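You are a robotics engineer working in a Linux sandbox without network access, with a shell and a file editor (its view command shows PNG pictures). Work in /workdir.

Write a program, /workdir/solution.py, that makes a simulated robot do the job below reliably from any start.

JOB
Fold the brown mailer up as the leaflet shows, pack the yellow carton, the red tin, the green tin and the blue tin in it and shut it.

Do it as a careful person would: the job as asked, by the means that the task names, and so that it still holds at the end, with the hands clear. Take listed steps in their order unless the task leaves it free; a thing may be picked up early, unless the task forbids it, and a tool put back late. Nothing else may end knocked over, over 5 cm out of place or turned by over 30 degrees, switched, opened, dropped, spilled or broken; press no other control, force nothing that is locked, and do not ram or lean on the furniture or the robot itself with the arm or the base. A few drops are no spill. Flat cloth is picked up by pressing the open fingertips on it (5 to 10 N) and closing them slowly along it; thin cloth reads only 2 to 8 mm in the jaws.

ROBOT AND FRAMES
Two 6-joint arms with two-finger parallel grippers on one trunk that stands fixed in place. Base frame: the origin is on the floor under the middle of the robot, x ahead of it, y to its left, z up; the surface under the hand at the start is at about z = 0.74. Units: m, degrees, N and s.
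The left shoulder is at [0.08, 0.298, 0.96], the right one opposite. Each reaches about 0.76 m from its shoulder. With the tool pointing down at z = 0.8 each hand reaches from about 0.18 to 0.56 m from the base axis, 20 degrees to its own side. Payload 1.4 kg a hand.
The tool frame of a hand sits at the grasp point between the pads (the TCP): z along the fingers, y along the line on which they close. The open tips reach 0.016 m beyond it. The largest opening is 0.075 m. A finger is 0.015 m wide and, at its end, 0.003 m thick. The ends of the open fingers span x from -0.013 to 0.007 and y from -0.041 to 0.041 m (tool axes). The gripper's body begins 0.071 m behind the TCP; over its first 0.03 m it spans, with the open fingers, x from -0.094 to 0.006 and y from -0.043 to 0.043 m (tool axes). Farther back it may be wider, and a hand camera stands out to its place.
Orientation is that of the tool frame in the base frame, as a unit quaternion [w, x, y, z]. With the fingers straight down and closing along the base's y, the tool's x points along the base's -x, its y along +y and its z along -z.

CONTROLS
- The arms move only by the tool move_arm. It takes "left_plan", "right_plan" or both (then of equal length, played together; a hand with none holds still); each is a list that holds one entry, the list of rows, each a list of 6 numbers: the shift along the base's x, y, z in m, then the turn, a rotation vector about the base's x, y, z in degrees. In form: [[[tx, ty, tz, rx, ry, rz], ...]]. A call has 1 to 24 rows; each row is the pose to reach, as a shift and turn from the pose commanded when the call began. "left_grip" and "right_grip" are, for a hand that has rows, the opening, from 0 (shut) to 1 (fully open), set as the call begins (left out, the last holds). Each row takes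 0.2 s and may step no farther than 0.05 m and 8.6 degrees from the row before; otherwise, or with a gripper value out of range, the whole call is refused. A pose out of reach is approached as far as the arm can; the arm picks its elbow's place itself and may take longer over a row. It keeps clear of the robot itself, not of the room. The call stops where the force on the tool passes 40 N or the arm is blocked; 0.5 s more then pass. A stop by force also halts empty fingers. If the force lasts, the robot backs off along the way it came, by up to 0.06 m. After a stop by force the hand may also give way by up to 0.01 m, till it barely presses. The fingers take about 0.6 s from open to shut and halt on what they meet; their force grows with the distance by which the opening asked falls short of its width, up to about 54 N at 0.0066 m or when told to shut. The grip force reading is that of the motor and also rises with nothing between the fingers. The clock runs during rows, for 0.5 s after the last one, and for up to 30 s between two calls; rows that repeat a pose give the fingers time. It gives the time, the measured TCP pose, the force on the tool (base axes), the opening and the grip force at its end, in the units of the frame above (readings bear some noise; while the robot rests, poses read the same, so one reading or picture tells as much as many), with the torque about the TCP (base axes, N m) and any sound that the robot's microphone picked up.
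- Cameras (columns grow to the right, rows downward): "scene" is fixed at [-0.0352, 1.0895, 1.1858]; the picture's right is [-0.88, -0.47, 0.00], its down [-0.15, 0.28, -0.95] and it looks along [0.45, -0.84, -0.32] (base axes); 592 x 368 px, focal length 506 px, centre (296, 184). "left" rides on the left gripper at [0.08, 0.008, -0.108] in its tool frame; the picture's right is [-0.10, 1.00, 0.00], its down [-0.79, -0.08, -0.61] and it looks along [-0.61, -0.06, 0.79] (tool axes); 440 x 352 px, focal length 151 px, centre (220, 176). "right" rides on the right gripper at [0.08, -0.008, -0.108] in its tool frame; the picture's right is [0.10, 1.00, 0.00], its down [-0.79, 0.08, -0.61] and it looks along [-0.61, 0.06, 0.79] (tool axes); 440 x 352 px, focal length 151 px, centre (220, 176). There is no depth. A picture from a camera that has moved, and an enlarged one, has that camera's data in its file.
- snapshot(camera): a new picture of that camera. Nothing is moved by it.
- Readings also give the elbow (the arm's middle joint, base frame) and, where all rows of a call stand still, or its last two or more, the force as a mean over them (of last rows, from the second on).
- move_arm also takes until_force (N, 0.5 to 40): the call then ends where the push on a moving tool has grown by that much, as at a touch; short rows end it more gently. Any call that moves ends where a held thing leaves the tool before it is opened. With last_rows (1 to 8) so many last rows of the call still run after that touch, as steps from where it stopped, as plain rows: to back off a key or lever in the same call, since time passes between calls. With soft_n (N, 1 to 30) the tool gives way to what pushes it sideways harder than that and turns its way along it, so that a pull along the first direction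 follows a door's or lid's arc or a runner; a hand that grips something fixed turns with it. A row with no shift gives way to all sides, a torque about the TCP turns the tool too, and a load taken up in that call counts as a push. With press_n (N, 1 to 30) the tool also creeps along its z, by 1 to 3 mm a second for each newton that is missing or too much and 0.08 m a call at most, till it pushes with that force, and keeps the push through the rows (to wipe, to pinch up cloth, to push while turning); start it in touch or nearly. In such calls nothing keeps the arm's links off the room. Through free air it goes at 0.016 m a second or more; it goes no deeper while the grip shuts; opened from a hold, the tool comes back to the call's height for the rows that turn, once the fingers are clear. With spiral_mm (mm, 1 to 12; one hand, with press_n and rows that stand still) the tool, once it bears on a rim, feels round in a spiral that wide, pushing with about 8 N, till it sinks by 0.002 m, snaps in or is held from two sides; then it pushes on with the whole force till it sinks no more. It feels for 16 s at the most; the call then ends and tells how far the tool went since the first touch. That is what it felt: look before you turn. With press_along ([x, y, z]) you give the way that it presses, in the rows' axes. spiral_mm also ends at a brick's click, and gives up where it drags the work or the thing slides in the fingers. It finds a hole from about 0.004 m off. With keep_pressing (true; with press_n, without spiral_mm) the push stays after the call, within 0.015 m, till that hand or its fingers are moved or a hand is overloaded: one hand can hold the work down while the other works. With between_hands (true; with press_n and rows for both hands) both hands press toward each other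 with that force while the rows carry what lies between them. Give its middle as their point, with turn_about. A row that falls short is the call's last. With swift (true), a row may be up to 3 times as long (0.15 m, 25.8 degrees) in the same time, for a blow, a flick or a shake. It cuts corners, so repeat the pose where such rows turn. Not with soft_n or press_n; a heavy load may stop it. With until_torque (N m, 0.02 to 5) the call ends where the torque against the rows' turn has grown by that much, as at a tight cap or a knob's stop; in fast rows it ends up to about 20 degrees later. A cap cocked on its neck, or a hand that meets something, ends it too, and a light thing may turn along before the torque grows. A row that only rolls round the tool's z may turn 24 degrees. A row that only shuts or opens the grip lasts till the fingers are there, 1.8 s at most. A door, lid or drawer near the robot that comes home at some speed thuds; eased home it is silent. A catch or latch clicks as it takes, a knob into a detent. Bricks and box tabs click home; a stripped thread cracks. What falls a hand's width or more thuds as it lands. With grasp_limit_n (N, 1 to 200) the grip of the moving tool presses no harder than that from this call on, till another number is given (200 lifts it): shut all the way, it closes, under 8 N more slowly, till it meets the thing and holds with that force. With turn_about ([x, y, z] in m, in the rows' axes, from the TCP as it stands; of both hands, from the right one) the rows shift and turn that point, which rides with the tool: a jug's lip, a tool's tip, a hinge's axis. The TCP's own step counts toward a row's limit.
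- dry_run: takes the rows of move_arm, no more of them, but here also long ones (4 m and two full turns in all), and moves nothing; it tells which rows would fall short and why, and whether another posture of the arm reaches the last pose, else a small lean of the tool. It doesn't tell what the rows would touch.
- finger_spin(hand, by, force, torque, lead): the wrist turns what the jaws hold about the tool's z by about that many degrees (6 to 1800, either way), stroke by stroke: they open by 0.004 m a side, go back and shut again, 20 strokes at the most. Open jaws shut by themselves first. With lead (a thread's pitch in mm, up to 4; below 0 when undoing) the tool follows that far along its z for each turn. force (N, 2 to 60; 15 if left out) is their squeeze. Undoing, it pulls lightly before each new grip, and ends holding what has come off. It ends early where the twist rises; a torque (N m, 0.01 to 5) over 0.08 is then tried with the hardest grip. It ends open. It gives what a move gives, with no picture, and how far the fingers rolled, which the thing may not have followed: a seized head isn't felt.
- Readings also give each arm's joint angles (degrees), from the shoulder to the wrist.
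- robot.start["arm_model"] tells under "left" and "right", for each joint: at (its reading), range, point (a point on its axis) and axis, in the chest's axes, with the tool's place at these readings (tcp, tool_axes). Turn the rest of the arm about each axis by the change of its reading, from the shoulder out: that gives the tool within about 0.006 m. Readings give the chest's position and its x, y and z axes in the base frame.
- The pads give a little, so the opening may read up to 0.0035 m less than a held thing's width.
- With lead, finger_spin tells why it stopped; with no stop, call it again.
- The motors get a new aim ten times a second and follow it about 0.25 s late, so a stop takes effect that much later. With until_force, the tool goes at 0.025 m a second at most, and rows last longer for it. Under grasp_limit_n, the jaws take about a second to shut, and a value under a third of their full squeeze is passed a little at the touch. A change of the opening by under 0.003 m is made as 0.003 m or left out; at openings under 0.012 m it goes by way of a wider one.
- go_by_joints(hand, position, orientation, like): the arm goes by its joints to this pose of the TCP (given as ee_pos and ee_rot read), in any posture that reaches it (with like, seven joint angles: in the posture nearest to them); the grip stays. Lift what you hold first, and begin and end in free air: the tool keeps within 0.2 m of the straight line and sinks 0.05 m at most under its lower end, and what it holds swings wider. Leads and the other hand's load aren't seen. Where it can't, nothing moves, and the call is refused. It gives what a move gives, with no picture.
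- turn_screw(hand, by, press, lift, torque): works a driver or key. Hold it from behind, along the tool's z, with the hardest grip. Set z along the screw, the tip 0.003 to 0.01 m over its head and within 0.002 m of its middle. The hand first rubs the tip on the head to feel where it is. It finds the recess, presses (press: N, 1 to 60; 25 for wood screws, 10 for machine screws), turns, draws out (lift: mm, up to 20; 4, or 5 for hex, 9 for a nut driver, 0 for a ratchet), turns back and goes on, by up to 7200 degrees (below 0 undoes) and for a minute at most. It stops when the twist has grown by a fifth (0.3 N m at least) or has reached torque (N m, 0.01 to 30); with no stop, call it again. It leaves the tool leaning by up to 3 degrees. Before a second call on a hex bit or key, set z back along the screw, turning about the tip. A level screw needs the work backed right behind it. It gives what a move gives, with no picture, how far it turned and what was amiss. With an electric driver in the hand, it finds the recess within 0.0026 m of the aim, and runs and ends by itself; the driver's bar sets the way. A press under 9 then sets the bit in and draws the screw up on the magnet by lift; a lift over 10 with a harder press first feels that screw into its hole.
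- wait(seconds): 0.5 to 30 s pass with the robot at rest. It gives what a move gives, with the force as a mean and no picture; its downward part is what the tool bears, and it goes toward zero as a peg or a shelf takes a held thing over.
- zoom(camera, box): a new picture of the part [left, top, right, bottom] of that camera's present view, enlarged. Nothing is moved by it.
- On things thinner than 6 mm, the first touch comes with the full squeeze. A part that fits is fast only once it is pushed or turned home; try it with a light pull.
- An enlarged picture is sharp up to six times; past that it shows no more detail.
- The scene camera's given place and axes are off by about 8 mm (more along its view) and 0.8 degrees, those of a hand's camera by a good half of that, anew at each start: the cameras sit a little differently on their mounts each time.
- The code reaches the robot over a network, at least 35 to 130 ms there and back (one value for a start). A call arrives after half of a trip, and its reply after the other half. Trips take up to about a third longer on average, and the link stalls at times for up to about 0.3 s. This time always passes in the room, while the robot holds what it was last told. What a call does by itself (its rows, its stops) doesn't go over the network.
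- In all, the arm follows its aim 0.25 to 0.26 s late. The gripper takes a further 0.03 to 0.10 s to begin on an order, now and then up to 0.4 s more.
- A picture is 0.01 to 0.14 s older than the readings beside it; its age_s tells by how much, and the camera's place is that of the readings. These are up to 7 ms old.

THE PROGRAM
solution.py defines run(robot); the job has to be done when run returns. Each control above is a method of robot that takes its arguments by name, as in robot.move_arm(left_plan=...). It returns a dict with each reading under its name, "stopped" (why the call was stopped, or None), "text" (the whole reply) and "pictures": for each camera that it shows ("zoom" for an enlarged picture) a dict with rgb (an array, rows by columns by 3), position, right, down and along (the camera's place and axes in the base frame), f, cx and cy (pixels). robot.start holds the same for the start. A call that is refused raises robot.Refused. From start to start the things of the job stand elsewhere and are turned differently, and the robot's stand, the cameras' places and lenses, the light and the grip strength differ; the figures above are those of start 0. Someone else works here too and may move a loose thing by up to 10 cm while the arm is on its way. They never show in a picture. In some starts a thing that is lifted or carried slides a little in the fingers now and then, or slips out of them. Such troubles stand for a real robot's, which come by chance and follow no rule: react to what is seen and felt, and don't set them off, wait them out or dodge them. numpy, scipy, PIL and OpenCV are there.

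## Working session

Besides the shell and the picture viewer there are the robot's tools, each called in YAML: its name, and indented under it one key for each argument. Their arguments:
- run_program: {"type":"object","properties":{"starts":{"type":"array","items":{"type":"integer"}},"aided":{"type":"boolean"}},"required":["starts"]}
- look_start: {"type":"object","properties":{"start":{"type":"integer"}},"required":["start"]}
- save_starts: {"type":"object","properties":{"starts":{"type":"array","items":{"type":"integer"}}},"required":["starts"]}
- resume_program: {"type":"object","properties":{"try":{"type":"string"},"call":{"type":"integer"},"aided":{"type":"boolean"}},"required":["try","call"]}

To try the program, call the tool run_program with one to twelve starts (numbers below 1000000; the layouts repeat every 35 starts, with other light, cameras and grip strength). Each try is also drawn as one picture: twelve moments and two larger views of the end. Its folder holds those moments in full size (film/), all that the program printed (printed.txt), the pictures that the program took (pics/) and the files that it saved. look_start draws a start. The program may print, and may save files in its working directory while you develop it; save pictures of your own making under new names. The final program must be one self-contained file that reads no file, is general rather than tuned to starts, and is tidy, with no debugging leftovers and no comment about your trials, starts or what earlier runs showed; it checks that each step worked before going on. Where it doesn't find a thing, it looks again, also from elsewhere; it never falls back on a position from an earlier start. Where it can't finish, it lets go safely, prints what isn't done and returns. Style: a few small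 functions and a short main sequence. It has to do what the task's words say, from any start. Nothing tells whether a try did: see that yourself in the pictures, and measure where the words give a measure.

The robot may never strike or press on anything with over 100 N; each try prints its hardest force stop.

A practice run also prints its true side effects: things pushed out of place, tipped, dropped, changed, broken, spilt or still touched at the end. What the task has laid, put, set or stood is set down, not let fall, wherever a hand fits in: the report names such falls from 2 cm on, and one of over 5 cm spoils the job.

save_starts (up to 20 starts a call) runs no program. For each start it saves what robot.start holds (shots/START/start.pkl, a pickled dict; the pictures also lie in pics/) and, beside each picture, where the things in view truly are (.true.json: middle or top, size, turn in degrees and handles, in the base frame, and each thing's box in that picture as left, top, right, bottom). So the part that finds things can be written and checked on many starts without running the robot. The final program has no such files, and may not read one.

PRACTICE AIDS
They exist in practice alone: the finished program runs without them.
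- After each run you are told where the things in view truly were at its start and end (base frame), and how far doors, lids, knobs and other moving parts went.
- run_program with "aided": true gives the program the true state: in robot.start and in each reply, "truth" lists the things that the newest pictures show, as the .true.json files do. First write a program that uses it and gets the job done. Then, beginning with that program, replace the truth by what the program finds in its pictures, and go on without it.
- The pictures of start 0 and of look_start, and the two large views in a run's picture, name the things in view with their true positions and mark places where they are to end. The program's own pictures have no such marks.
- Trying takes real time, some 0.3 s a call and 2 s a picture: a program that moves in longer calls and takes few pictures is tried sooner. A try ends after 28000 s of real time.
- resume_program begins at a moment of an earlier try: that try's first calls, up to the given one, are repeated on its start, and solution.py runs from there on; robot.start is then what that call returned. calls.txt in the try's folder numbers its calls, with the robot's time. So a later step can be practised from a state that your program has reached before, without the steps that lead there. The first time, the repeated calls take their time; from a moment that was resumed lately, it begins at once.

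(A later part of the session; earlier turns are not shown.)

```bash
cd /workdir && cat src/10_geometry.py src/20_mailer.py src/30_vision.py
```

```text
import copy
import itertools
from functools import partial

import cv2
import numpy as np
from scipy.ndimage import map_coordinates
from scipy.optimize import least_squares
from scipy.spatial.transform import Rotation

SIDE = {'left': 1, 'right': -1}
OTHER = {'left': 'right', 'right': 'left'}
TABLE = 0.74
X, Y, Z = np.eye(3)


class Failed(Exception):
    """A step could not be done."""


class Upset(Failed):
    """A step was broken off, as a hand bumped into something or the mailer has been moved."""


# ---------------------------------------------------------------- geometry

def unit(v):
    v = np.asarray(v, float)
    return v / np.maximum(np.linalg.norm(v, axis=-1, keepdims=True), 1e-12)


def dot(a, b):
    return (a * b).sum(-1)


def sind(deg):
    return np.sin(np.radians(deg))


def cosd(deg):
    return np.cos(np.radians(deg))


def angle(y, x):
    return np.degrees(np.arctan2(y, x))


def rot(axis, deg):
    return Rotation.from_rotvec(unit(axis) * np.radians(deg)).as_matrix()


def rotvec(R):
    return Rotation.from_matrix(R).as_rotvec(degrees=True)


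def pose(p=(0, 0, 0), R=np.eye(3)):
    p, R = np.asarray(p, float), np.asarray(R, float)
    T = np.zeros(np.broadcast_shapes(p.shape[:-1], R.shape[:-2]) + (4, 4))
    T[..., :3, :3], T[..., :3, 3], T[..., 3, 3] = R, p, 1
    return T


def small(x):
    """A pose from a shift in mm and a rotation vector in degrees."""
    return pose(np.asarray(x[:3]) / 1000, cv2.Rodrigues(np.radians(np.asarray(x[3:6], float)))[0])


def inv(T):
    R = np.swapaxes(T[..., :3, :3], -1, -2)
    return pose(-(R @ T[..., :3, 3:])[..., 0], R)


def apply(T, points):
    return np.asarray(points, float) @ T[:3, :3].T + T[:3, 3]


def turn_about(point, axis, deg):
    R = cv2.Rodrigues(unit(axis) * np.radians(deg))[0]
    return pose(point - R @ point, R)


def offset(A, B):
    """Shift (m) and turn (degrees) that lead from pose A to pose B."""
    return np.r_[B[:3, 3] - A[:3, 3], rotvec(B[:3, :3] @ A[:3, :3].T)]


def shifted(A, step):
    return pose(A[:3, 3] + step[:3], cv2.Rodrigues(np.radians(step[3:]))[0] @ A[:3, :3])


def distance(A, B):
    step = offset(A, B)
    return np.linalg.norm(step[:3]), np.linalg.norm(step[3:])


def within(A, B, shift, turn):
    return np.less(distance(A, B), (shift, turn)).all()


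def moved(poses, shift):
    return pose(shift) @ poses


def blend(A, B, share):
    return shifted(A, offset(A, B) * share)


def in_steps(rows, shift, turn):
    """Rows of poses (one for each hand) that lead from the first of these rows through the others in short steps."""
    steps = []
    for last, row in zip(rows, rows[1:]):
        count = int(np.max([np.divide(distance(A, B), (shift, turn)) for A, B in zip(last, row)])) + 1
        steps += [[blend(A, B, (i + 1) / count) for A, B in zip(last, row)] for i in range(count)]
    return np.array(steps)


def on_table(x, y, yaw):
    return pose([x, y, TABLE], rot(Z, yaw))


def axes(z, x_hint):
    z = unit(z)
    x = unit(x_hint - z * dot(z, x_hint)[..., None])
    return np.stack([x, np.cross(z, x), z], -1)


def leaning(lean, toward, spin=0):
    """Fingers down, with the hand leaning toward a compass angle; without spin, one finger lies over the other."""
    back = cosd(toward) * X + sind(toward) * Y
    return axes(-sind(lean) * back - cosd(lean) * Z, np.cross(Z, back)) @ rot(Z, spin)


DOWN = axes(-Z, -X)


# ---------------------------------------------------------------- arm kinematics

UPPER_ARM, FOREARM, FOREARM_BEND, WRIST_LINK = 0.264, 0.2522, 13.78, 0.074
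WRIST = np.array([-0.0441, 0, -0.1665])
JOINT_RANGE = np.array([[-148, 173], [-88, 118], [30, 175], [-88, 88], [2, 178], [-118, 118]], float)


def arm_plane(side, swing):
    heading = -side * swing[..., None]
    return cosd(heading) * X + sind(heading) * Y, cosd(heading) * Y - sind(heading) * X


def forward(side, q):
    """Tool pose, and shoulder, elbow, wrist joint and wrist centre, for joint angles q."""
    out, across = arm_plane(side, q[..., 0])
    pitch = np.cumsum(q[..., 1:4], -1) - [0, FOREARM_BEND, 0]
    links = [sind(pitch[..., i, None]) * out + cosd(pitch[..., i, None]) * Z for i in range(3)]
    joints = [np.array([0.06, 0.3 * side, 0.96]) + 0.02 * out]
    for link, length in zip(links, (UPPER_ARM, FOREARM, WRIST_LINK)):
        joints.append(joints[-1] + length * link)
    z = sind(q[..., 4, None]) * links[2] - side * cosd(q[..., 4, None]) * across
    level = np.cross(across, links[2])
    R = axes(z, cosd(q[..., 5, None]) * level - side * sind(q[..., 5, None]) * np.cross(z, level))
    return pose(joints[-1] - R @ WRIST, R), np.stack(joints, -2)


def inverse(side, T):
    """Joint angles for tool poses T; out of reach shows as an elbow angle below its range."""
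    x, z = T[..., :3, 0], T[..., :3, 2]
    wrist = T[..., :3, 3] + T[..., :3, :3] @ WRIST - [0.06, 0.3 * side, 0.96]
    swing = -side * angle(wrist[..., 1], wrist[..., 0])
    out, across = arm_plane(side, np.asarray(swing))
    link = unit(z - across * dot(z, across)[..., None])
    level = np.cross(across, link)
    joint = wrist - WRIST_LINK * link - 0.02 * out
    bend = (dot(joint, joint) - UPPER_ARM ** 2 - FOREARM ** 2) / (2 * UPPER_ARM * FOREARM)
    elbow = np.degrees(np.arccos(np.clip(bend, -1, 1)))
    lift = angle(dot(joint, out), joint[..., 2]) - angle(FOREARM * sind(elbow), UPPER_ARM + FOREARM * cosd(elbow))
    elbow = elbow + FOREARM_BEND
    pitch = angle(dot(link, out), link[..., 2]) % 360
    return np.stack([swing, lift, elbow, pitch - lift - elbow, angle(dot(z, link), -side * dot(z, across)),
                     angle(-side * dot(x, np.cross(z, level)), dot(x, level))], -1)


def joint_room(q):
    """Degrees left to the nearest joint limit."""
    return np.minimum(q - JOINT_RANGE[:, 0], JOINT_RANGE[:, 1] - q).min(-1)


# ---------------------------------------------------------------- the mailer as a tree of hinged panels

CARD = 0.0028


class Panel:
    """A convex piece of the flat blank (mm; x runs from front to lid, y to the left), hinged along its first edge."""

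    def __init__(self, parent, outline, creases=(0,), mirror=(1, 1)):
        self.parent, self.creases = parent, creases
        self.outline = np.c_[np.array(outline) * mirror / 1000, np.full(len(outline), CARD / 2)]
        self.edges = np.roll(self.outline, -1, 0) - self.outline
        normals = unit(np.cross(self.edges, Z))
        self.normals = normals * np.sign(dot(normals, self.outline - self.outline.mean(0)))[:, None]
        self.hinge = self.outline[:2].mean(0)
        self.out = -self.normals[0]
        self.axis = np.cross(self.out, Z)

    def beyond(self, points):
        """How far points of the flat blank lie outside the outline (negative within)."""
        return (points @ self.normals.T - dot(self.normals, self.outline)).max(-1)


def blank():
    wall = [(64, -100), (64, 100), (128.6, 100), (128.6, -100)]
    ear = [(127.3, 100), (66.8, 100), (67.5, 157), (70, 160.3), (111.5, 160.3), (125.5, 134)]
    tuck = [(253.3, -88), (253.3, 88), (296, 88), (308.5, 82.5), (313.8, 70), (313.8, -70), (308.5, -82.5), (296, -88)]
    wing = [(248.7, 91.6), (130.5, 91.6), (140, 114.6), (160, 133.6), (185, 148.4), (229, 148.4)]
    panels = {
        'base': Panel(None, [(-64, -103.2), (-64, 103.2), (64, 103.2), (64, -103.2)], (0, 1, 2, 3)),
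        'front': Panel('base', wall, (0, 1, 3), (-1, 1)),
        'back': Panel('base', wall, (0, 1, 2, 3)),
        'lid': Panel('back', [(128.6, -91.6), (128.6, 91.6), (253.3, 91.6), (253.3, -91.6)], (0, 1, 2, 3)),
        'tuck': Panel('lid', tuck)}
    for name, s in SIDE.items():
        panels.update({
            name + ' front ear': Panel('front', ear, mirror=(-1, s)),
            name + ' back ear': Panel('back', ear, mirror=(1, s)),
            name + ' wing': Panel('lid', wing, mirror=(1, s)),
            name + ' outer': Panel('base', [(-65.3, 103.2), (65.3, 103.2), (65.3, 168.3), (-65.3, 168.3)], (0, 2), (1, s)),
            name + ' top': Panel(name + ' outer', [(-62, 168.3), (62, 168.3), (62, 175.2), (-62, 175.2)], (0, 2), (1, s)),
            name + ' inner': Panel(name + ' top', [(-61.7, 175.2), (61.7, 175.2), (58.8, 238.5), (-58.8, 238.5)],
                                   mirror=(1, s))})
    return panels


PANELS = blank()
HINGES = list(PANELS)[1:]


def lineage(name):
    return [name] + lineage(PANELS[name].parent) if name != 'base' else []


class Mailer:
    """Where the mailer stands and how far each crease is folded (degrees)."""

    def __init__(self, place, angles=None):
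        self.place = place
        self.angles = dict.fromkeys(HINGES, 0.0) | (angles or {})
        self.frames = {'base': place}
        for name in HINGES:
            panel = PANELS[name]
            self.frames[name] = self.frames[panel.parent] @ turn_about(panel.hinge, panel.axis, self.angles[name])

    def folded(self, angles):
        return Mailer(self.place, self.angles | angles)

    def at(self, place):
        return Mailer(place, self.angles)

    def slid(self, goal, count):
        return [self.at(blend(self.place, goal, share)) for share in np.linspace(0, 1, count)]

    def rim(self):
        frames = np.array(list(self.frames.values()))[EDGE_PANEL]
        return (frames[:, :3, :3] @ EDGE_POINT[..., None])[..., 0] + frames[:, :3, 3]

    def point(self, name, along, out, above=0.0):
        """A point of a panel: along its hinge, out from it, and above its inner face."""
        panel = PANELS[name]
        return apply(self.frames[name], panel.hinge + along * np.abs(panel.axis) + out * panel.out + above * Z)

    def way(self, name, vector):
        return self.frames[name][:3, :3] @ vector

    def clearance(self, points, names=PANELS):
        """Distance from the points to the nearest of these panels."""
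        least = np.full(points.shape[:-1], np.inf)
        for name in names:
            local = apply(inv(self.frames[name]), points)
            least = np.minimum(least, np.hypot(np.maximum(PANELS[name].beyond(local), 0), local[..., 2] - CARD / 2))
        return least - CARD / 2

    def hits(self, eye, points):
        """For each panel, where rays from the eye meet it: 1 at the given points, infinite for a miss."""
        shares = []
        for name, panel in PANELS.items():
            back = inv(self.frames[name])
            start, ray = apply(back, eye), (points - eye) @ back[:3, :3].T
            share = (CARD / 2 - start[2]) / (ray[:, 2] + 1e-12)
            shares.append(np.where((share > 0) & (panel.beyond(start + share[:, None] * ray) < 0), share, np.inf))
        return np.array(shares).T


def edge_samples():
    """Points along all panel edges: panel number, place, outward normal, and whether the edge is a crease."""
    rows = []
    for number, panel in enumerate(PANELS.values()):
        for i, (start, edge, normal) in enumerate(zip(panel.outline, panel.edges, panel.normals)):
            length = np.linalg.norm(edge)
            for step in np.arange(0.004, length - 0.003, 0.004):
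                p = start + edge * step / length
                notch, tab = p[0] < -0.128 and abs(p[1]) < 0.013, abs(p[1]) > 0.238 and 0.019 < abs(p[0]) < 0.05
                if not notch and not tab:
                    rows.append((number, p, normal, i in panel.creases))
    return [np.array(column) for column in zip(*rows)]


EDGE_PANEL, EDGE_POINT, EDGE_NORMAL, EDGE_CREASE = edge_samples()
CARRIES = np.array([[hinge in lineage(name) for hinge in HINGES] for name in PANELS])


# ---------------------------------------------------------------- seeing the mailer

def stated_pose(picture):
    R = Rotation.from_matrix(np.array([picture['right'], picture['down'], picture['along']]).T).as_matrix()
    return pose(picture['position'], R)


class View:
    """A picture, the best guess of its camera's pose, and the doubt of that guess (mm, degrees)."""

    def __init__(self, picture, camera=None, doubt=(15, 4)):
        self.guess = self.camera = stated_pose(picture) if camera is None else camera
        self.doubt = np.repeat(doubt, 3)
        self.f, self.centre = picture['f'], np.array([picture['cx'], picture['cy']]) - 0.5
        self.rgb = cv2.GaussianBlur(picture['rgb'].astype(np.float32), (0, 0), 0.7)
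        red, _, blue = np.moveaxis(self.rgb, -1, 0)
        self.warmth = (red - blue) / (red + blue + 10)
        self.tone = red - 0.5 * blue
        self.card = (self.warmth > 0.14).astype(np.float32) - (self.warmth < -0.06)

    def project(self, points):
        local = apply(inv(self.camera), points)
        return self.f * local[..., :2] / np.maximum(local[..., 2:], 1e-3) + self.centre

    def rays(self, pixels):
        flat = (np.asarray(pixels, float) - self.centre) / self.f
        return np.concatenate([flat, np.ones_like(flat[..., :1])], -1) @ self.camera[:3, :3].T

    def on_level(self, pixels, height):
        rays = self.rays(pixels)
        return self.camera[:3, 3] + rays * (height - self.camera[2, 3]) / np.minimum(rays[..., 2:], -1e-3)

    @staticmethod
    def sample(image, pixels, outside=np.nan):
        return map_coordinates(image, [pixels[..., 1], pixels[..., 0]], order=1, cval=outside)


def outline_in(view, mailer):
    """The mailer's edge points that stand against the background in this view, with their normals in the picture."""
    frames, eye, points = np.array(list(mailer.frames.values()))[EDGE_PANEL], view.camera[:3, 3], mailer.rim()
    out, face = (frames[:, :3, :3] @ EDGE_NORMAL[..., None])[..., 0], frames[:, :3, 2]
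    across = unit(np.cross(np.cross(out, face), points - eye))
    across *= np.sign(dot(across, out))[:, None]
    points = points + CARD / 2 * np.where(EDGE_CREASE[:, None], across, face * np.sign(dot(face, eye - points))[:, None])
    pixels = view.project(points)
    good = (apply(inv(view.camera), points)[:, 2] > 0.03) & np.isfinite(view.sample(view.tone, pixels))
    good[good] = np.isinf(mailer.hits(eye, (points + 0.002 * across)[good]).min(1))
    good[good] = np.isfinite(mailer.hits(eye, (points - 0.004 * across)[good]).min(1))
    along = unit(view.project(points + 0.001 * np.cross(out, face)) - pixels)
    normals = along[:, ::-1] * [1, -1]
    normals *= np.sign(dot(normals, view.project(points + 0.001 * across) - pixels))[:, None]
    return points[good], normals[good], EDGE_PANEL[good]


def edge_misses(view, points, normals, reach):
    """How far along its normal the edge of the card lies from each point (pixels; not a number where none shows)."""
    steps = np.linspace(-reach, reach, 61)
    line = view.project(points)[:, None] + steps[:, None] * normals[:, None]

    def read(image, shift):
        return view.sample(image, line + shift * normals[:, None])

    card_ends = (read(view.warmth, -3) > 0.1) & (read(view.warmth, 4) < -0.06)
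    drop = np.nan_to_num(np.where(card_ends, read(view.tone, -1) - read(view.tone, 1), 0))
    best = (drop * (1 - 0.3 * (steps / reach) ** 2)).argmax(1)
    return np.where((drop.max(1) > 10) & (best > 0) & (best < 60), steps[best], np.nan)


def edge_rows(view, mailer, reach):
    """Misses of the outline, and how they change with the mailer's place, its creases and the camera's pose."""
    points, normals, panels = outline_in(view, mailer)
    misses = edge_misses(view, points, normals, reach)
    points, normals, panels, misses = (a[np.isfinite(misses)] for a in (points, normals, panels, misses))
    local = apply(inv(view.camera), points)
    pull = np.c_[normals, -dot(normals, local[:, :2]) / local[:, 2]] * view.f / local[:, 2:] @ view.camera[:3, :3].T

    def turning(centre, axis):
        return np.radians(dot(pull, np.cross(axis, points - centre)))

    columns = [pull[:, 0] / 1000, pull[:, 1] / 1000, turning(mailer.place[:3, 3], Z)]
    columns += [turning(mailer.point(name, 0, 0), mailer.way(name, PANELS[name].axis)) * CARRIES[panels, i]
                for i, name in enumerate(HINGES)]
    camera = np.c_[-pull / 1000, np.array([-turning(view.camera[:3, 3], axis) for axis in (X, Y, Z)]).T]
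    return misses, np.array(columns).T, camera


def fit_mailer(views, guess, loose=None, slide=(5, 2), reaches=(16, 16, 10, 10, 6, 4, 3, 3)):
    """Fit the mailer and the cameras to the edges in the views.

    loose gives the doubt of crease angles (degrees), slide that of the place (mm, degrees).
    Returns the mailer, with the doubt that is left and the number of edge points that agree.
    """
    doubt = np.r_[slide[0], slide[0], slide[1], [(loose or {}).get(name, 0.01) for name in HINGES],
                  np.ravel([view.doubt for view in views])]
    own, x, mailer = 3 + len(HINGES), np.zeros(len(doubt)), guess
    for reach in reaches:
        firmness, push, agree = np.diag(doubt ** -2.0), -x / doubt ** 2, 0
        for i, view in enumerate(views):
            misses, shape, camera = edge_rows(view, mailer, reach)
            rows = np.zeros((len(misses), len(x)))
            rows[:, :own], rows[:, own + 6 * i:own + 6 * i + 6] = shape, camera
            scatter, step = max(reach / 4, 0.6), np.zeros(len(x))
            for _ in range(4):
                weights = 0.3 / (scatter ** 2 + (misses - rows @ step) ** 2)
                step = np.linalg.solve(np.diag(doubt ** -2.0) + rows.T * weights @ rows, rows.T @ (weights * misses))
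            firmness, push = firmness + rows.T * weights @ rows, push + rows.T @ (weights * misses)
            agree += (np.abs(misses) < 1).sum()
        x += np.linalg.solve(firmness, push)
        mailer = Mailer(shifted(guess.place, np.r_[x[:2] / 1000, 0, 0, 0, x[2]]),
                        {name: guess.angles[name] + change for name, change in zip(HINGES, x[3:])})
        for view, change in zip(views, x[own:].reshape(-1, 6)):
            view.camera = shifted(view.guess, np.r_[change[:3] / 1000, change[3:]])
    left = np.sqrt(np.diag(np.linalg.inv(firmness)))
    mailer.doubt, mailer.agree = dict(zip(['x', 'y', 'yaw'] + HINGES, left)), agree
    return mailer


def silhouette(view, mailer):
    mask, back = np.zeros(view.card.shape, np.uint8), inv(view.camera)
    for name, panel in PANELS.items():
        corners = apply(back @ mailer.frames[name], panel.outline)
        if corners[:, 2].min() < 0.02:
            corners = [p for a, b in zip(corners, np.roll(corners, -1, 0))
                       for p in [a] * int(a[2] > 0.02) + [a + (b - a) * (0.02 - a[2]) / (b[2] - a[2] + 1e-12)] * int((a[2] > 0.02) != (b[2] > 0.02))]
        if len(corners):
            corners = np.array(corners)
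            cv2.fillConvexPoly(mask, np.int32(16 * (view.f * corners[:, :2] / corners[:, 2:] + view.centre)), 1, shift=4)
    return mask


def table_share(views, mailer):
    """How much of what the mailer should hide is seen to be table."""
    seen = np.concatenate([view.card[silhouette(view, mailer) > 0] for view in views])
    return ((seen < 0).sum() + 100) / (np.count_nonzero(seen) + 100)


def match_silhouette(views, guess, spans):
    """Slide the mailer, and turn some creases within their spans, till its silhouettes best cover the card."""
    pixel_areas = [(1000 * np.linalg.norm(view.camera[:3, 3] - guess.place[:3, 3]) / view.f) ** 2 for view in views]

    def score(shape):
        masks = [silhouette(view, shape) for view in views]
        covered = [cv2.mean(view.card, mask)[0] * cv2.countNonZero(mask) for view, mask in zip(views, masks)]
        return np.dot(covered, pixel_areas) - 3 * sum(abs(shape.angles[name] - guess.angles[name]) for name in spans)

    mailer, ways = guess, np.array([sign * np.eye(6)[i] * size for i, size in ((0, 1), (1, 1), (5, 300)) for sign in (1, -1)])
    for steps in ((0.032, 0.016, 0.008, 0.004), (0.008, 0.004)):
        for step in steps:
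            last = None
            while mailer is not last:
                last, mailer = mailer, max([mailer] + [mailer.at(shifted(mailer.place, way * step)) for way in ways], key=score)
        for name, (low, high) in spans.items():
            mailer = max([mailer] + [mailer.folded({name: a}) for a in np.arange(low, high, 4)], key=score)
    return mailer


CELL = 0.005
GRID = np.stack(np.meshgrid(np.arange(-0.3, 1.3, CELL), np.arange(-0.9, 1.0, CELL), TABLE, indexing='ij'), -1)[:, :, 0]


def around(reach):
    span = np.arange(-reach, reach + 1) * CELL
    return np.stack(np.meshgrid(span, span, 0, indexing='ij'), -1)[:, :, 0]


def match_shape(evidence, shape, yaws):
    """The place on the table at which a shape best matches a map of it, and the share that matches."""
    half, found = len(shape) // 2, (-np.inf,)
    for yaw in yaws:
        turned = cv2.warpAffine(shape.astype(np.float32), cv2.getRotationMatrix2D((half, half), float(yaw), 1), shape.shape)
        _, score, _, (j, i) = cv2.minMaxLoc(cv2.matchTemplate(evidence.astype(np.float32), turned, cv2.TM_CCORR))
        found = max(found, (score, *GRID[i + half, j + half, :2], yaw))
    return on_table(*found[1:]), found[0] / np.abs(shape).sum()


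def find_blank(views, yaws=np.arange(-180, 180, 4)):
    """Rough place of the flat blank: the best match of its shape with brown on blue in the views."""
    warmths = [view.sample(view.warmth, view.project(GRID), 0) for view in views]
    beyond = np.min([panel.beyond(around(68)) for panel in PANELS.values()], 0)
    place, share = match_shape(sum((warmth > 0.14) * 1.0 - (warmth < -0.1) for warmth in warmths),
                               np.where(beyond < 0.001, 1, np.where(beyond < 0.04, -1, 0)), yaws)
    return Mailer(place), share


# ---------------------------------------------------------------- seeing the leaflet and the goods

LEAFLET_WIDTH, LEAFLET_HEIGHT, LEAFLET_LEAN = 0.425, 0.27, 0.13
GOODS = {'yellow carton': (0.075, 0.04, 0.022), 'red tin': (0.048, 0.048, 0.02),
         'green tin': (0.048, 0.048, 0.02), 'blue tin': (0.048, 0.048, 0.02)}
COMPASS = np.array([(cosd(a), sind(a)) for a in range(0, 360, 15)])


def find_table(view, inside):
    """How near to the robot and how far from it the blue table is seen to reach."""
    blue = (view.sample(view.warmth, view.project(GRID), 0) < -0.06).sum(1) > 12
    ends = GRID[~blue, 0, 0]
    return ends[ends < inside].max(initial=0), ends[ends > inside].min(initial=1)


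def find_leaflet(view):
    """The pose of the leaflet's lower right corner, from where its white foot meets the blue table."""
    pixels = view.project(GRID)
    warmth, light = view.sample(view.warmth, pixels, np.nan), view.sample(view.rgb[..., 0], pixels, 0)
    table = (warmth < -0.07) & (light > 20)
    paper = (np.abs(warmth - 0.03) < 0.1) & (light > 1.5 * np.median(light[table]))
    x, y, _ = np.moveaxis(around(60), -1, 0)
    strip = (np.abs(x) < 0.018) & (np.abs(y) < LEAFLET_WIDTH / 2 + 0.05)
    shape = strip * np.where((x > 0) & (np.abs(y) < LEAFLET_WIDTH / 2), 1.0, -1.0) * np.where(y < -0.16, 3, 1)
    place, _ = match_shape((paper * 1.0 - table) * (GRID[..., 0] < 0.8) * (GRID[..., 1] > 0), shape, np.arange(-50, 51, 2))
    return place @ pose(-LEAFLET_WIDTH / 2 * Y)


class Item:
    """One of the goods, with the pose of the middle of its foot."""

    def __init__(self, name, place):
        self.name, self.place, self.size, self.round = name, place, np.array(GOODS[name]), 'tin' in name

    def coloured(self):
        """Corners of the coloured part: all of the carton, or the lid of a tin."""
        rim = COMPASS if self.round else [(1, 1), (1, -1), (-1, -1), (-1, 1)]
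        return np.array([(x / 2, y / 2, z) for x, y in rim for z in (0.6 * self.round, 0.97)]) * self.size

    def distance(self, points):
        local = apply(inv(self.place), points)
        beyond = np.abs(local - self.size * Z / 2) - self.size / 2
        if self.round:
            beyond[..., 0] = beyond[..., 1] = (np.hypot(local[..., 0], local[..., 1]) - self.size[0] / 2) / 2 ** 0.5
        return np.linalg.norm(np.maximum(beyond, 0), axis=-1)


def colour_mask(view, name):
    red, green, blue = np.moveaxis(np.log(view.rgb + 8), -1, 0)
    red, blue = red - green, blue - green
    return {'yellow': (blue < -0.62) & (red < 0.35), 'red': (red > 0.48) & (blue > -0.35),
            'green': (red < -0.33) & (blue < -0.05), 'blue': (blue > 0.35) & (red < -0.1)}[name.split()[0]]


def find_item(view, name, height=TABLE):
    """The item that best fits a patch of its colour in the view, and how well (m); None where there is no such patch."""
    mask = colour_mask(view, name)
    count, labels = cv2.connectedComponents(cv2.dilate(mask.astype(np.uint8), np.ones((9, 9))))
    sizes = np.bincount(labels[mask], minlength=count)
    corners, fits = Item(name, np.eye(4)).coloured(), []
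    for label in [label for label in np.argsort(-sizes)[:2] if sizes[label] >= 12]:
        pixels = np.argwhere(mask & (labels == label))[:, ::-1]
        extent, start = (pixels @ COMPASS.T).max(0) + 0.4, view.on_level(pixels.mean(0), height + 0.015)
        scale = apply(inv(view.camera), start)[2] / view.f

        def place(x):
            return pose([start[0] + x[0] / 1000, start[1] + x[1] / 1000, height], rot(Z, x[2]))

        def misses(x):
            return np.r_[((view.project(apply(place(x), corners)) @ COMPASS.T).max(0) - extent) * scale * 1000, x[2] * 1e-4]

        for yaw in (0,) if 'tin' in name else (0, 45, 90, 135):
            fit = least_squares(misses, [0, 0, yaw], loss='soft_l1', f_scale=1.5, max_nfev=20)
            fits.append((np.abs(fit.fun).mean() / 1000 + scale / 2, Item(name, place(fit.x))))
    return min(fits, key=lambda fit: fit[0])[::-1] if fits else (None, np.inf)
```

```bash
cd /workdir && cat src/40_arm.py src/50_cell.py src/60_calibrate.py
```

```text
# ---------------------------------------------------------------- one arm: its true pose and the room it takes

TIP, TIP_HALF = np.array([-0.001, 0, 0.016]), np.array([0.008, 0.003, 0])
FULL_GAP = 0.075
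SOFTNESS = np.array([0.12, 0.14, 0.22, 2.6, 2.8, 2.5])  # degrees that a joint gives way for each N m
MOST_LEAD = np.array([0.7, 0.8, 1.0, 4.5, 4.5, 3.0])


def finger_balls():
    """Balls (x, y, z, radius) that fill one finger, with its pad on y = 0."""
    balls = []
    for up, thick, wide in [(2, 4, 13), (6, 4, 17), (10, 4, 20), (15, 5, 25), (20, 5, 29), (26, 6, 34), (33, 8, 40),
                            (42, 12, 48), (53, 17, 60), (68, 22, 95)]:
        count = int(np.ceil((wide - thick) / max(thick, 5))) + 1
        balls += [(x, max(thick / 2 - 1, 0), 16 - up, thick / 2) for x in np.linspace(6 - thick / 2, 6 - wide + thick / 2, count)]
    return np.array(balls) / 1000


FINGER = finger_balls()
HAND = np.array([(x, y, -76, 14) for x in (-8, -32, -56, -80) for y in (-26, 0, 26)]
                + [(-44, 0, z, 31) for z in (-105, -135, -165)] + [(-80, 0, -100, 16), (90, 0, -120, 22)]
                + [(x, 0, -120, 11) for x in (0, 20, 40, 60)]) / 1000


def hand_balls(gap):
    finger = FINGER + [0, gap / 2, 0, 0]
    return np.vstack([finger, finger * [1, -1, 1, 1], HAND])


class Arm:
    """The motors' readings of an arm, and the corrections that turn them into its true pose."""

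    def __init__(self, name, start):
        self.name, self.side = name, SIDE[name]
        self.read(start)
        self.slacken()
        self.command = self.reading
        self.mount = inv(self.reading) @ stated_pose(start['pictures'][name])
        self.eye = self.mount
        self.errors = np.zeros(18)
        self.load = np.zeros((0, 4))

    def slacken(self):
        """Aim at where the arm is, with no push."""
        self.goal, self.lead, self.push, self.push_at = self.q, np.zeros(6), np.zeros(3), TIP

    def read(self, reply):
        w, x, y, z = reply[self.name + '_ee_rot']
        self.reading = pose(reply[self.name + '_ee_pos'], Rotation.from_quat([x, y, z, w]).as_matrix())
        self.q = inverse(self.side, self.reading)
        self.gap = reply[self.name + '_finger_gap']
        self.force = np.array(reply[self.name + '_wrist_force'])

    def ends(self, errors):
        """Corrections at the shoulder and at the hand."""
        shoulder = pose([0.06, 0.3 * self.side, 0.96])
        return shoulder @ small(errors[6:12]) @ inv(shoulder), small(errors[12:]) @ self.mount @ inv(self.eye)

    def tool_at(self, q, errors=None):
        errors = self.errors if errors is None else errors
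        base, hand = self.ends(errors)
        return base @ forward(self.side, q + errors[:6])[0] @ hand

    def joints_for(self, tools):
        base, hand = self.ends(self.errors)
        return inverse(self.side, inv(base) @ tools @ inv(hand)) - self.errors[:6]

    @property
    def tool(self):
        return self.tool_at(self.q)

    @property
    def aim(self):
        return self.tool_at(self.goal)

    @property
    def tip(self):
        return apply(self.tool, TIP)

    @property
    def camera(self):
        return self.tool @ self.eye

    def commands(self, q):
        """Poses to ask for, so that the soft joints stand at q while the hand exerts its push."""
        points = forward(self.side, q[:, None] + np.eye(7, 6) * 0.01)[0] @ np.r_[self.push_at, 1]
        torques = (points[:, :6, :3] - points[:, 6:, :3]) @ self.push / np.radians(0.01)
        return forward(self.side, q + self.lead + SOFTNESS * torques)[0]

    def balls(self, q, gap=None):
        """Centres and radii of balls that fill the hand and the arm at joint angles q."""
        tools, joints = self.tool_at(q), forward(self.side, q + self.errors[:6])[1]
        hand = np.vstack([hand_balls(self.gap if gap is None else gap), self.load])
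        centres = [hand[:, :3] @ np.swapaxes(tools[..., :3, :3], -1, -2) + tools[..., None, :3, 3]]
        radii = [hand[:, 3]]
        for i, (count, radius) in enumerate([(4, 0.042), (7, 0.037), (2, 0.035)]):
            share = np.linspace(0 if i else 0.3, 1, count, endpoint=False)[:, None]
            centres.append(joints[..., i, None, :] * (1 - share) + joints[..., i + 1, None, :] * share)
            radii.append([radius] * count)
        motor = unit(np.cross(joints[..., 3, :] - joints[..., 2, :], arm_plane(self.side, q[..., 0])[1]))
        centres.append((joints[..., 3, :] + 0.052 * motor)[..., None, :])
        return np.concatenate(centres, -2), np.concatenate(radii + [[0.038]])


def box_distance(points, low, high):
    return np.linalg.norm(np.maximum(np.maximum(np.array(low) - points, points - np.array(high)), 0), axis=-1)


def ball_gaps(first, second):
    """Least gap between each posture's balls and a second, fixed set of balls."""
    (centres, radii), (others, sizes) = first, second
    square = dot(centres, centres)[..., None] + dot(others, others) - 2 * centres @ others.T
    return (np.sqrt(np.maximum(square, 0)) - sizes - radii[:, None]).min((-1, -2))


def coarse(balls):
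    """The same balls without most of the small ones in the fingers."""
    centres, radii = balls
    keep = (radii > 0.005) | (np.arange(len(radii)) % 4 == 0)
    return centres[..., keep, :], np.maximum(radii[keep], 0.006)


# ---------------------------------------------------------------- both arms in the room

class Cell:
    """The robot and what it knows of the table."""

    def __init__(self, robot):
        self.robot = robot
        self.arms = {name: Arm(name, robot.start) for name in SIDE}
        self.scene = View(robot.start['pictures']['scene'], doubt=(8, 0.8))
        self.mailer, self.leaflet, self.table, self.items = None, None, (0, 1), {}
        self.loose = set()
        self.random = np.random.default_rng(0)

    def other(self, arm):
        return self.arms[OTHER[arm.name]]

    def borne(self, points, margin=0.01):
        return (points[..., 0] > self.table[0] + margin) & (points[..., 0] < self.table[1] - margin)

    def room_at(self, points):
        """Distance from the points to the robot's plate and post, the wall and the leaflet."""
        x, y, z = np.moveaxis(apply(inv(self.leaflet), points), -1, 0)
        face = (z * LEAFLET_LEAN - x * LEAFLET_HEIGHT) / np.hypot(LEAFLET_LEAN, LEAFLET_HEIGHT)
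        return np.min([box_distance(points, (-0.08, -0.44, 0.8), (0.16, 0.44, 0.86)) - 0.02,
                       box_distance(points, (-0.08, -0.03, 0.8), (-0.01, 0.03, 2)) - 0.02, self.table[1] - points[..., 0],
                       np.max([face, -y, y - LEAFLET_WIDTH, z - LEAFLET_HEIGHT], 0) - 0.005], 0)

    def fixed_gaps(self, balls):
        """Least gap of each posture to the room and the goods."""
        centres, radii = balls
        gaps = self.room_at(centres)
        for item in self.items.values():
            gaps = np.minimum(gaps, item.distance(centres))
        return (gaps - radii).min(-1)

    def gaps(self, arm, q, gap=None):
        """Least gap of each posture to anything, the table, the mailer and the other arm included."""
        centres, radii = balls = arm.balls(q, gap)
        other = self.other(arm)
        gaps = np.minimum(centres[..., 2] - TABLE, self.mailer.clearance(centres)) - radii
        return np.min([gaps.min(-1), self.fixed_gaps(balls), ball_gaps(coarse(balls), coarse(other.balls(other.q))) - 0.01], 0)

    def play(self, postures, grip=None, **options):
        """Send each arm's postures as rows. Tells whether all of them ran."""
        arms = list(postures)
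        rows = np.stack([arm.commands(postures[arm]) for arm in arms], 1)
        steps = in_steps([[arm.command for arm in arms], *rows], 0.048, 8.3)
        if grip is not None:
            options |= {arm.name + '_grip': min(grip / FULL_GAP, 1) for arm in arms}
        for part in np.split(steps, range(24, len(steps), 24)):
            plans = {arm.name + '_plan': [[offset(arm.command, row).tolist() for row in part[:, i]]] for i, arm in enumerate(arms)}
            reply = self.robot.move_arm(**plans, **options)
            for arm in self.arms.values():
                arm.read(reply)
            short = [arm for arm in self.arms.values() if reply['stopped'] or f'{arm.name} hand out of reach' in reply['text']]
            for arm, last in zip(arms, part[-1]):
                arm.command, arm.goal = last, postures[arm][-1]
            for arm in short:
                arm.command = arm.reading
                if arm in arms or not arm.push.any():
                    arm.slacken()
            for arm in short:
                if arm.push.any():
                    self.play({arm: np.array([arm.goal] * 2)})
            if any(word in (reply['stopped'] or '') for word in ('limit', 'blocked')):
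                raise Upset('a hand bumped into something')
            if short:
                return False
        return True

    def follow_both(self, ways, pace=0.008, rest=0, **options):
        """Move tools through true poses on straight lines, by pace a row."""
        rows = in_steps([[arm.aim for arm in ways], *zip(*ways.values())], pace, min(pace * 800, 7))
        rows = np.concatenate([rows] + [rows[-1:]] * rest)
        return self.play({arm: arm.joints_for(rows[:, i]) for i, arm in enumerate(ways)}, **options)

    def follow(self, arm, tools, **options):
        return self.follow_both({arm: tools}, **options)

    def make_up(self, arm, ways=1, most=1.0):
        """Lead the soft joints by what they stay behind their aim, in these ways. Returns how far that is (m)."""
        miss = offset(arm.tool, arm.aim) * ways
        arm.lead = arm.lead + arm.joints_for(shifted(arm.tool, miss)) - arm.q
        arm.lead = arm.lead / max(np.abs(arm.lead / MOST_LEAD).max() / most, 1)
        return np.linalg.norm(miss[:3])

    def settle(self, arm, within=0.001):
        for _ in range(3):
            if distance(arm.aim, arm.tool)[0] < within:
                break
            self.make_up(arm, most=0.6)
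            self.follow(arm, [arm.aim], rest=1)

    def shove(self, arm, tools, most=1.0, **options):
        """Follow poses against a springy load."""
        for tool in tools:
            if not self.follow(arm, [tool], **options):
                self.follow(arm, [tool], **options)
            self.make_up(arm, most=most)

    def route(self, arm, goal, gap=None, room=0.02):
        """Postures that lead to the goal posture clear of everything, or None."""
        start = arm.q
        near = np.minimum(self.gaps(arm, np.array([start, goal]), gap) - 0.002, room)

        def line(a, b):
            return np.linspace(a, b, int(np.abs(b - a).max() / 1.5) + 2)

        def free(a, b):
            q = line(a, b)
            need = np.min([near[i] + 0.001 * np.abs(q - end).max(1) for i, end in enumerate((start, goal))], 0)
            return all((self.gaps(arm, q[i::3], gap) >= np.minimum(need[i::3], room)).all() for i in range(min(3, len(q))))

        corners = search_route(start, goal, free, self.random)
        return corners and np.vstack([line(a, b)[1:] for a, b in zip(corners, corners[1:])])

    def travel(self, arm, tool, grip=None):
        """Bring the tool to a true pose through free air."""
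        goal = arm.joints_for(tool)
        for _ in range(3):
            joints = self.route(arm, goal, None if grip is None else max(grip, arm.gap))
            if joints is None:
                break
            arm.slacken()
            arrived = self.play({arm: np.vstack([joints[2::3], goal, goal])}, grip)
            if not within(arm.command, arm.reading, 0.008, 2.2):
                arm.command = arm.reading
            elif arrived:
                return
        raise Failed(f'the {arm.name} hand finds no free way')

    def park(self, arm):
        """Bring a hand out of the way, with its camera toward the middle of the table."""
        tool = pose([0.27, 0.35 * arm.side - 0.04, 0.99], rot(Z, -55 * arm.side) @ DOWN)
        if not within(arm.tool, tool, 0.02, 5):
            self.travel(arm, tool)

    def look_at(self, arm, points):
        """Bring a hand's camera to a near place from which the mailer hides none of these points."""
        draw = self.random.uniform
        R = Rotation.from_euler('xyz', draw([-30, -35, -130], [30, 25, 130], (3000, 3)), degrees=True).as_matrix() @ DOWN
        eyes = points.mean(0) + draw([-0.1, -0.1, 0.16], [0.1, 0.1, 0.28], (3000, 3))
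        tools = pose(eyes - R @ arm.eye[:3, 3], R)
        joints, (right, down, ahead, _) = arm.joints_for(tools), np.moveaxis(inv(tools @ arm.eye) @ np.insert(points, 3, 1, 1).T, 1, 0)
        good = ((np.abs(right) < 1.2 * ahead) & (down > -ahead) & (down < -0.1 * ahead)).all(1) & (joint_room(joints) > 8)
        for i in sorted(np.flatnonzero(good), key=lambda i: np.linalg.norm(joints[i] - arm.q)):
            if (self.mailer.hits(eyes[i], points) > 1).all() and self.gaps(arm, joints[i:i + 1])[0] > 0.02:
                return self.travel(arm, tools[i])
        return None

    def scene_view(self, width=0.7):
        """An enlarged picture of the mailer from the scene camera."""
        middle, size = self.mailer.point('back', 0, 0, 0) + 0.05 * Z, np.array(self.scene.card.shape[::-1])
        half = size / size[0] * self.scene.f * width / apply(inv(self.scene.camera), middle)[2] / 2
        centre = np.clip(self.scene.project(middle), half, size - half)
        picture = self.robot.zoom(camera='scene', box=[int(b) for b in (*centre - half, *centre + half)])['pictures']['zoom']
        return View(picture, self.scene.camera, (0.3, 0.03))

    def look(self, changes=None):
        """Learn the mailer's place and loose creases anew. changes holds the old and the hoped-for angle of creases just worked."""
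        spans = {name: (min(angles) - 12, max(angles) + 20) for name, angles in (changes or {}).items()}
        self.loose |= set(spans)
        for _ in range(3):
            views = [self.view(arm) for arm in self.arms.values()] + [self.scene_view()]
            seen = match_silhouette(views, self.mailer, spans)
            seen = fit_mailer(views, seen, {name: 5 if name in spans else 2 for name in self.loose})
            if table_share(views, seen) < 0.06:
                self.mailer = seen
                return views
            spans = {name: (-30, 120) for name in HINGES if name in self.loose}
        raise Failed('the mailer is not as it should be')

    def view(self, arm, box=None, doubt=(1.5, 0.2)):
        if box is None:
            return View(self.robot.snapshot(camera=arm.name)['pictures'][arm.name], arm.camera, doubt)
        return View(self.robot.zoom(camera=arm.name, box=[int(b) for b in box])['pictures']['zoom'], arm.camera, doubt)


def search_route(start, goal, free, random):
    """Corners of a free way between two postures: two random trees grow till they meet."""
    if free(start, goal):
        return [start, goal]
    trees = [[[start]], [[goal]]]
    for turn in range(600):
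        grown, facing = trees[turn % 2], trees[1 - turn % 2]
        aim = start + random.random() * (goal - start) + random.normal(0, 1, 6) * [25, 25, 25, 25, 20, 30]
        aim = np.clip(aim - [0, 15, 0, 0, 0, 0], JOINT_RANGE[:, 0] + [5, 5, 8, 5, 20, 5], JOINT_RANGE[:, 1] - 5)
        branch = min(grown, key=lambda way: np.linalg.norm(way[-1] - aim))
        step = branch[-1] + (aim - branch[-1]) * min(1, random.choice([8, 25, 50]) / np.linalg.norm(aim - branch[-1]))
        if not free(branch[-1], step):
            continue
        grown.append(branch + [step])
        meeting = min(facing, key=lambda way: np.linalg.norm(way[-1] - step))
        if free(step, meeting[-1]):
            corners = (grown[-1] + meeting[::-1])[::1 - 2 * (turn % 2)]
            short = [0]
            while short[-1] < len(corners) - 1:
                short.append(next(j for j in range(len(corners) - 1, short[-1], -1)
                                  if j == short[-1] + 1 or free(corners[short[-1]], corners[j])))
            return [corners[i] for i in short]
    return None


# ---------------------------------------------------------------- learning where the hands truly are

FINGERTIP = np.array([0.005, 0.0394, 0.0155])
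ERROR_SIZES = np.array([2, 2, 2, 3, 3, 3, 8, 8, 8, 1, 1, 1, 8, 8, 8, 0.5, 0.5, 0.5])


def calibration_postures(cell, arm, count):
    """Postures, as unlike each other as may be, from which the hand's camera sees much of the flat blank."""
    draw = cell.random.uniform
    tools = np.array([cell.mailer.place @ pose([draw(-0.08, 0.15), draw(-0.08, 0.18) * arm.side, draw(0.1, 0.19)],
                                               rot(Y, draw(-30, 25)) @ rot(X, draw(-45, 15) * arm.side)
                                               @ rot(Z, draw(-100, 100)) @ DOWN) for _ in range(1500)])
    joints = arm.joints_for(tools)
    local = inv(tools @ arm.eye) @ cell.mailer.place @ np.c_[EDGE_POINT[~EDGE_CREASE], np.ones((~EDGE_CREASE).sum())].T
    seen = ((np.abs(local[:, 0]) < 1.3 * local[:, 2]) & (local[:, 1] > -local[:, 2]) & (local[:, 1] < 0)).mean(1)
    joints = joints[(joint_room(joints) > 8) & (joints[:, 2] > 40) & (seen > 0.4)][:200]
    joints = joints[cell.gaps(arm, joints) > 0.05]
    chosen = [joints[np.linalg.norm(joints - arm.q, axis=1).argmin()]]
    while len(chosen) < count:
        chosen.append(joints[np.linalg.norm((joints[:, None] - chosen) * [2, 1, 1, 1, 1.5, 0.6], axis=2).min(1).argmax()])
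    ordered = [chosen.pop(0)]
    while chosen:
        ordered.append(chosen.pop(int(np.abs(np.array(chosen) - ordered[-1]).max(1).argmin())))
    return ordered


def fit_arms(cell, sightings):
    """Fit both arms' errors and the blank's place to sightings (arm, joints, camera pose on the blank)."""
    arms, guess = list(cell.arms.values()), cell.mailer.place

    def place(x):
        return shifted(guess, np.r_[x[:2] / 1000, 0, 0, 0, x[2]])

    def misses(x):
        errors = dict(zip(arms, x[3:].reshape(2, -1)))
        rows = [offset(arm.tool_at(q, errors[arm]), place(x) @ camera @ inv(arm.eye)) * np.repeat([1000, 7], 3)
                for arm, q, camera in sightings]
        return np.r_[np.ravel(rows), x[:3] / 30, x[3:] / np.tile(ERROR_SIZES, 2)]

    fit = least_squares(misses, np.r_[0, 0, 0, arms[0].errors, arms[1].errors], loss='soft_l1', f_scale=2, max_nfev=12)
    for arm, errors in zip(arms, fit.x[3:].reshape(2, -1)):
        arm.errors = errors
    cell.mailer = Mailer(place(fit.x))


def fingertip_in(view, expected):
    """The pixel of the dark fingertip that points up in the picture near the expected pixel."""
    grey = view.rgb.mean(2)
    finger = (np.abs(view.warmth) < 0.1) & (grey < 130)
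    _, labels, stats, _ = cv2.connectedComponentsWithStats(cv2.morphologyEx(finger.astype(np.uint8), cv2.MORPH_OPEN, np.ones((3, 3))))
    bottom = labels[-2][labels[-2] > 0]
    if not len(bottom):
        return None
    rows, columns = np.nonzero(labels == np.bincount(bottom).argmax())
    top, middle = rows.min(), int(columns[rows <= rows.min() + 4].mean())
    if np.hypot(middle - expected[0], top - expected[1]) > 100 or top < 12 or not 20 < middle < grey.shape[1] - 20:
        return None
    patch = grey[top - 10:top + 12, middle - 16:middle + 17]
    bright, dark = np.median(patch[:5]), np.median(patch[-5:, 14:19])
    if bright < dark + 40:
        return None
    cover = np.clip((bright - patch) / (bright - dark) * 1.6 - 0.3, 0, 1)
    depth = cover.sum(0).max()
    end = cover[len(cover) - int(depth):][:6].sum(0)
    return np.array([middle - 16 + end @ np.arange(len(end)) / end.sum(), top + 11.5 - depth])


def find_fingertips(cell, arm):
    """Correct the camera's place on the hand by where it sees the open fingertips against the card."""
    tips, found = FINGERTIP * [[1, 1, 1], [1, -1, 1]], []
    for tip in tips:
        local = apply(inv(arm.mount), tip)
        u, v = 151 * local[:2] / local[2] + [220, 176]
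        view = cell.view(arm, [u - 40, v - 32, u + 40, v + 32])
        view.camera = arm.mount
        pixel = fingertip_in(view, view.project(tip))
        if pixel is None:
            return False
        found.append(unit(view.rays(pixel)))
    aside = [np.eye(3) - np.outer(ray, ray) for ray in found]
    arm.eye = pose(np.linalg.solve(sum(aside), sum(a @ tip for a, tip in zip(aside, tips))), arm.mount[:3, :3])
    return True


def tips_over_card(cell, arm):
    for tip in FINGERTIP * [[1, 1, 1], [1, -1, 1]]:
        around = apply(arm.tool, tip + 0.012 * np.array([X, -X, Y, -Y]))
        if np.isinf(cell.mailer.hits(arm.camera[:3, 3], around).min(1)).any():
            return False
    return True


def learn_arms(cell):
    """Look at the flat blank from many postures, and so learn the errors of both arms."""
    sightings = []
    for arm in cell.arms.values():
        tips_found = False
        for q in calibration_postures(cell, arm, 9):
            cell.travel(arm, arm.tool_at(q), FULL_GAP)
            view = cell.view(arm, doubt=(15, 4))
            rough = find_blank([view], angle(*cell.mailer.place[[1, 0], 0]) + np.arange(-10, 11, 2))[0]
            if fit_mailer([view], rough, slide=(0.01, 0.01)).agree > 100:
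                sightings.append((arm, arm.q, inv(rough.place) @ view.camera))
                fit_arms(cell, sightings)
            if not tips_found and tips_over_card(cell, arm):
                tips_found = find_fingertips(cell, arm)
        cell.park(arm)
        if not tips_found or sum(sighting[0] is arm for sighting in sightings) < 5:
            return False
    return True


def survey(cell, views):
    cell.mailer, share = find_blank(views)
    if share < 0.3:
        raise Failed('the flat mailer is nowhere to be seen')
    cell.leaflet, cell.table = find_leaflet(cell.scene), find_table(cell.scene, cell.mailer.place[0, 3])


def calibrate(cell):
    """Find the blank, and learn from it the errors of the arms and of the scene camera, provided it lay still."""
    survey(cell, [cell.scene] + [View(cell.robot.start['pictures'][name]) for name in SIDE])
    for arm in cell.arms.values():
        cell.park(arm)
    for _ in range(3):
        cell.scene = View(cell.robot.snapshot(camera='scene')['pictures']['scene'], doubt=(8, 0.8))
        learnt = learn_arms(cell)
        fit_mailer([cell.scene], cell.mailer, slide=(0.01, 0.01), reaches=(25, 25, 16, 8, 8, 6, 4, 3, 3))
        views = [cell.scene_view()]
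        if learnt and within(fit_mailer(views, match_silhouette(views, cell.mailer, {})).place, cell.mailer.place, 0.006, 2):
            cell.leaflet, cell.table = find_leaflet(cell.scene), find_table(cell.scene, cell.mailer.place[0, 3])
            return
        cell.mailer = find_blank([cell.view(arm) for arm in cell.arms.values()])[0]
    raise Failed('the hands could not be found in their own pictures')
```

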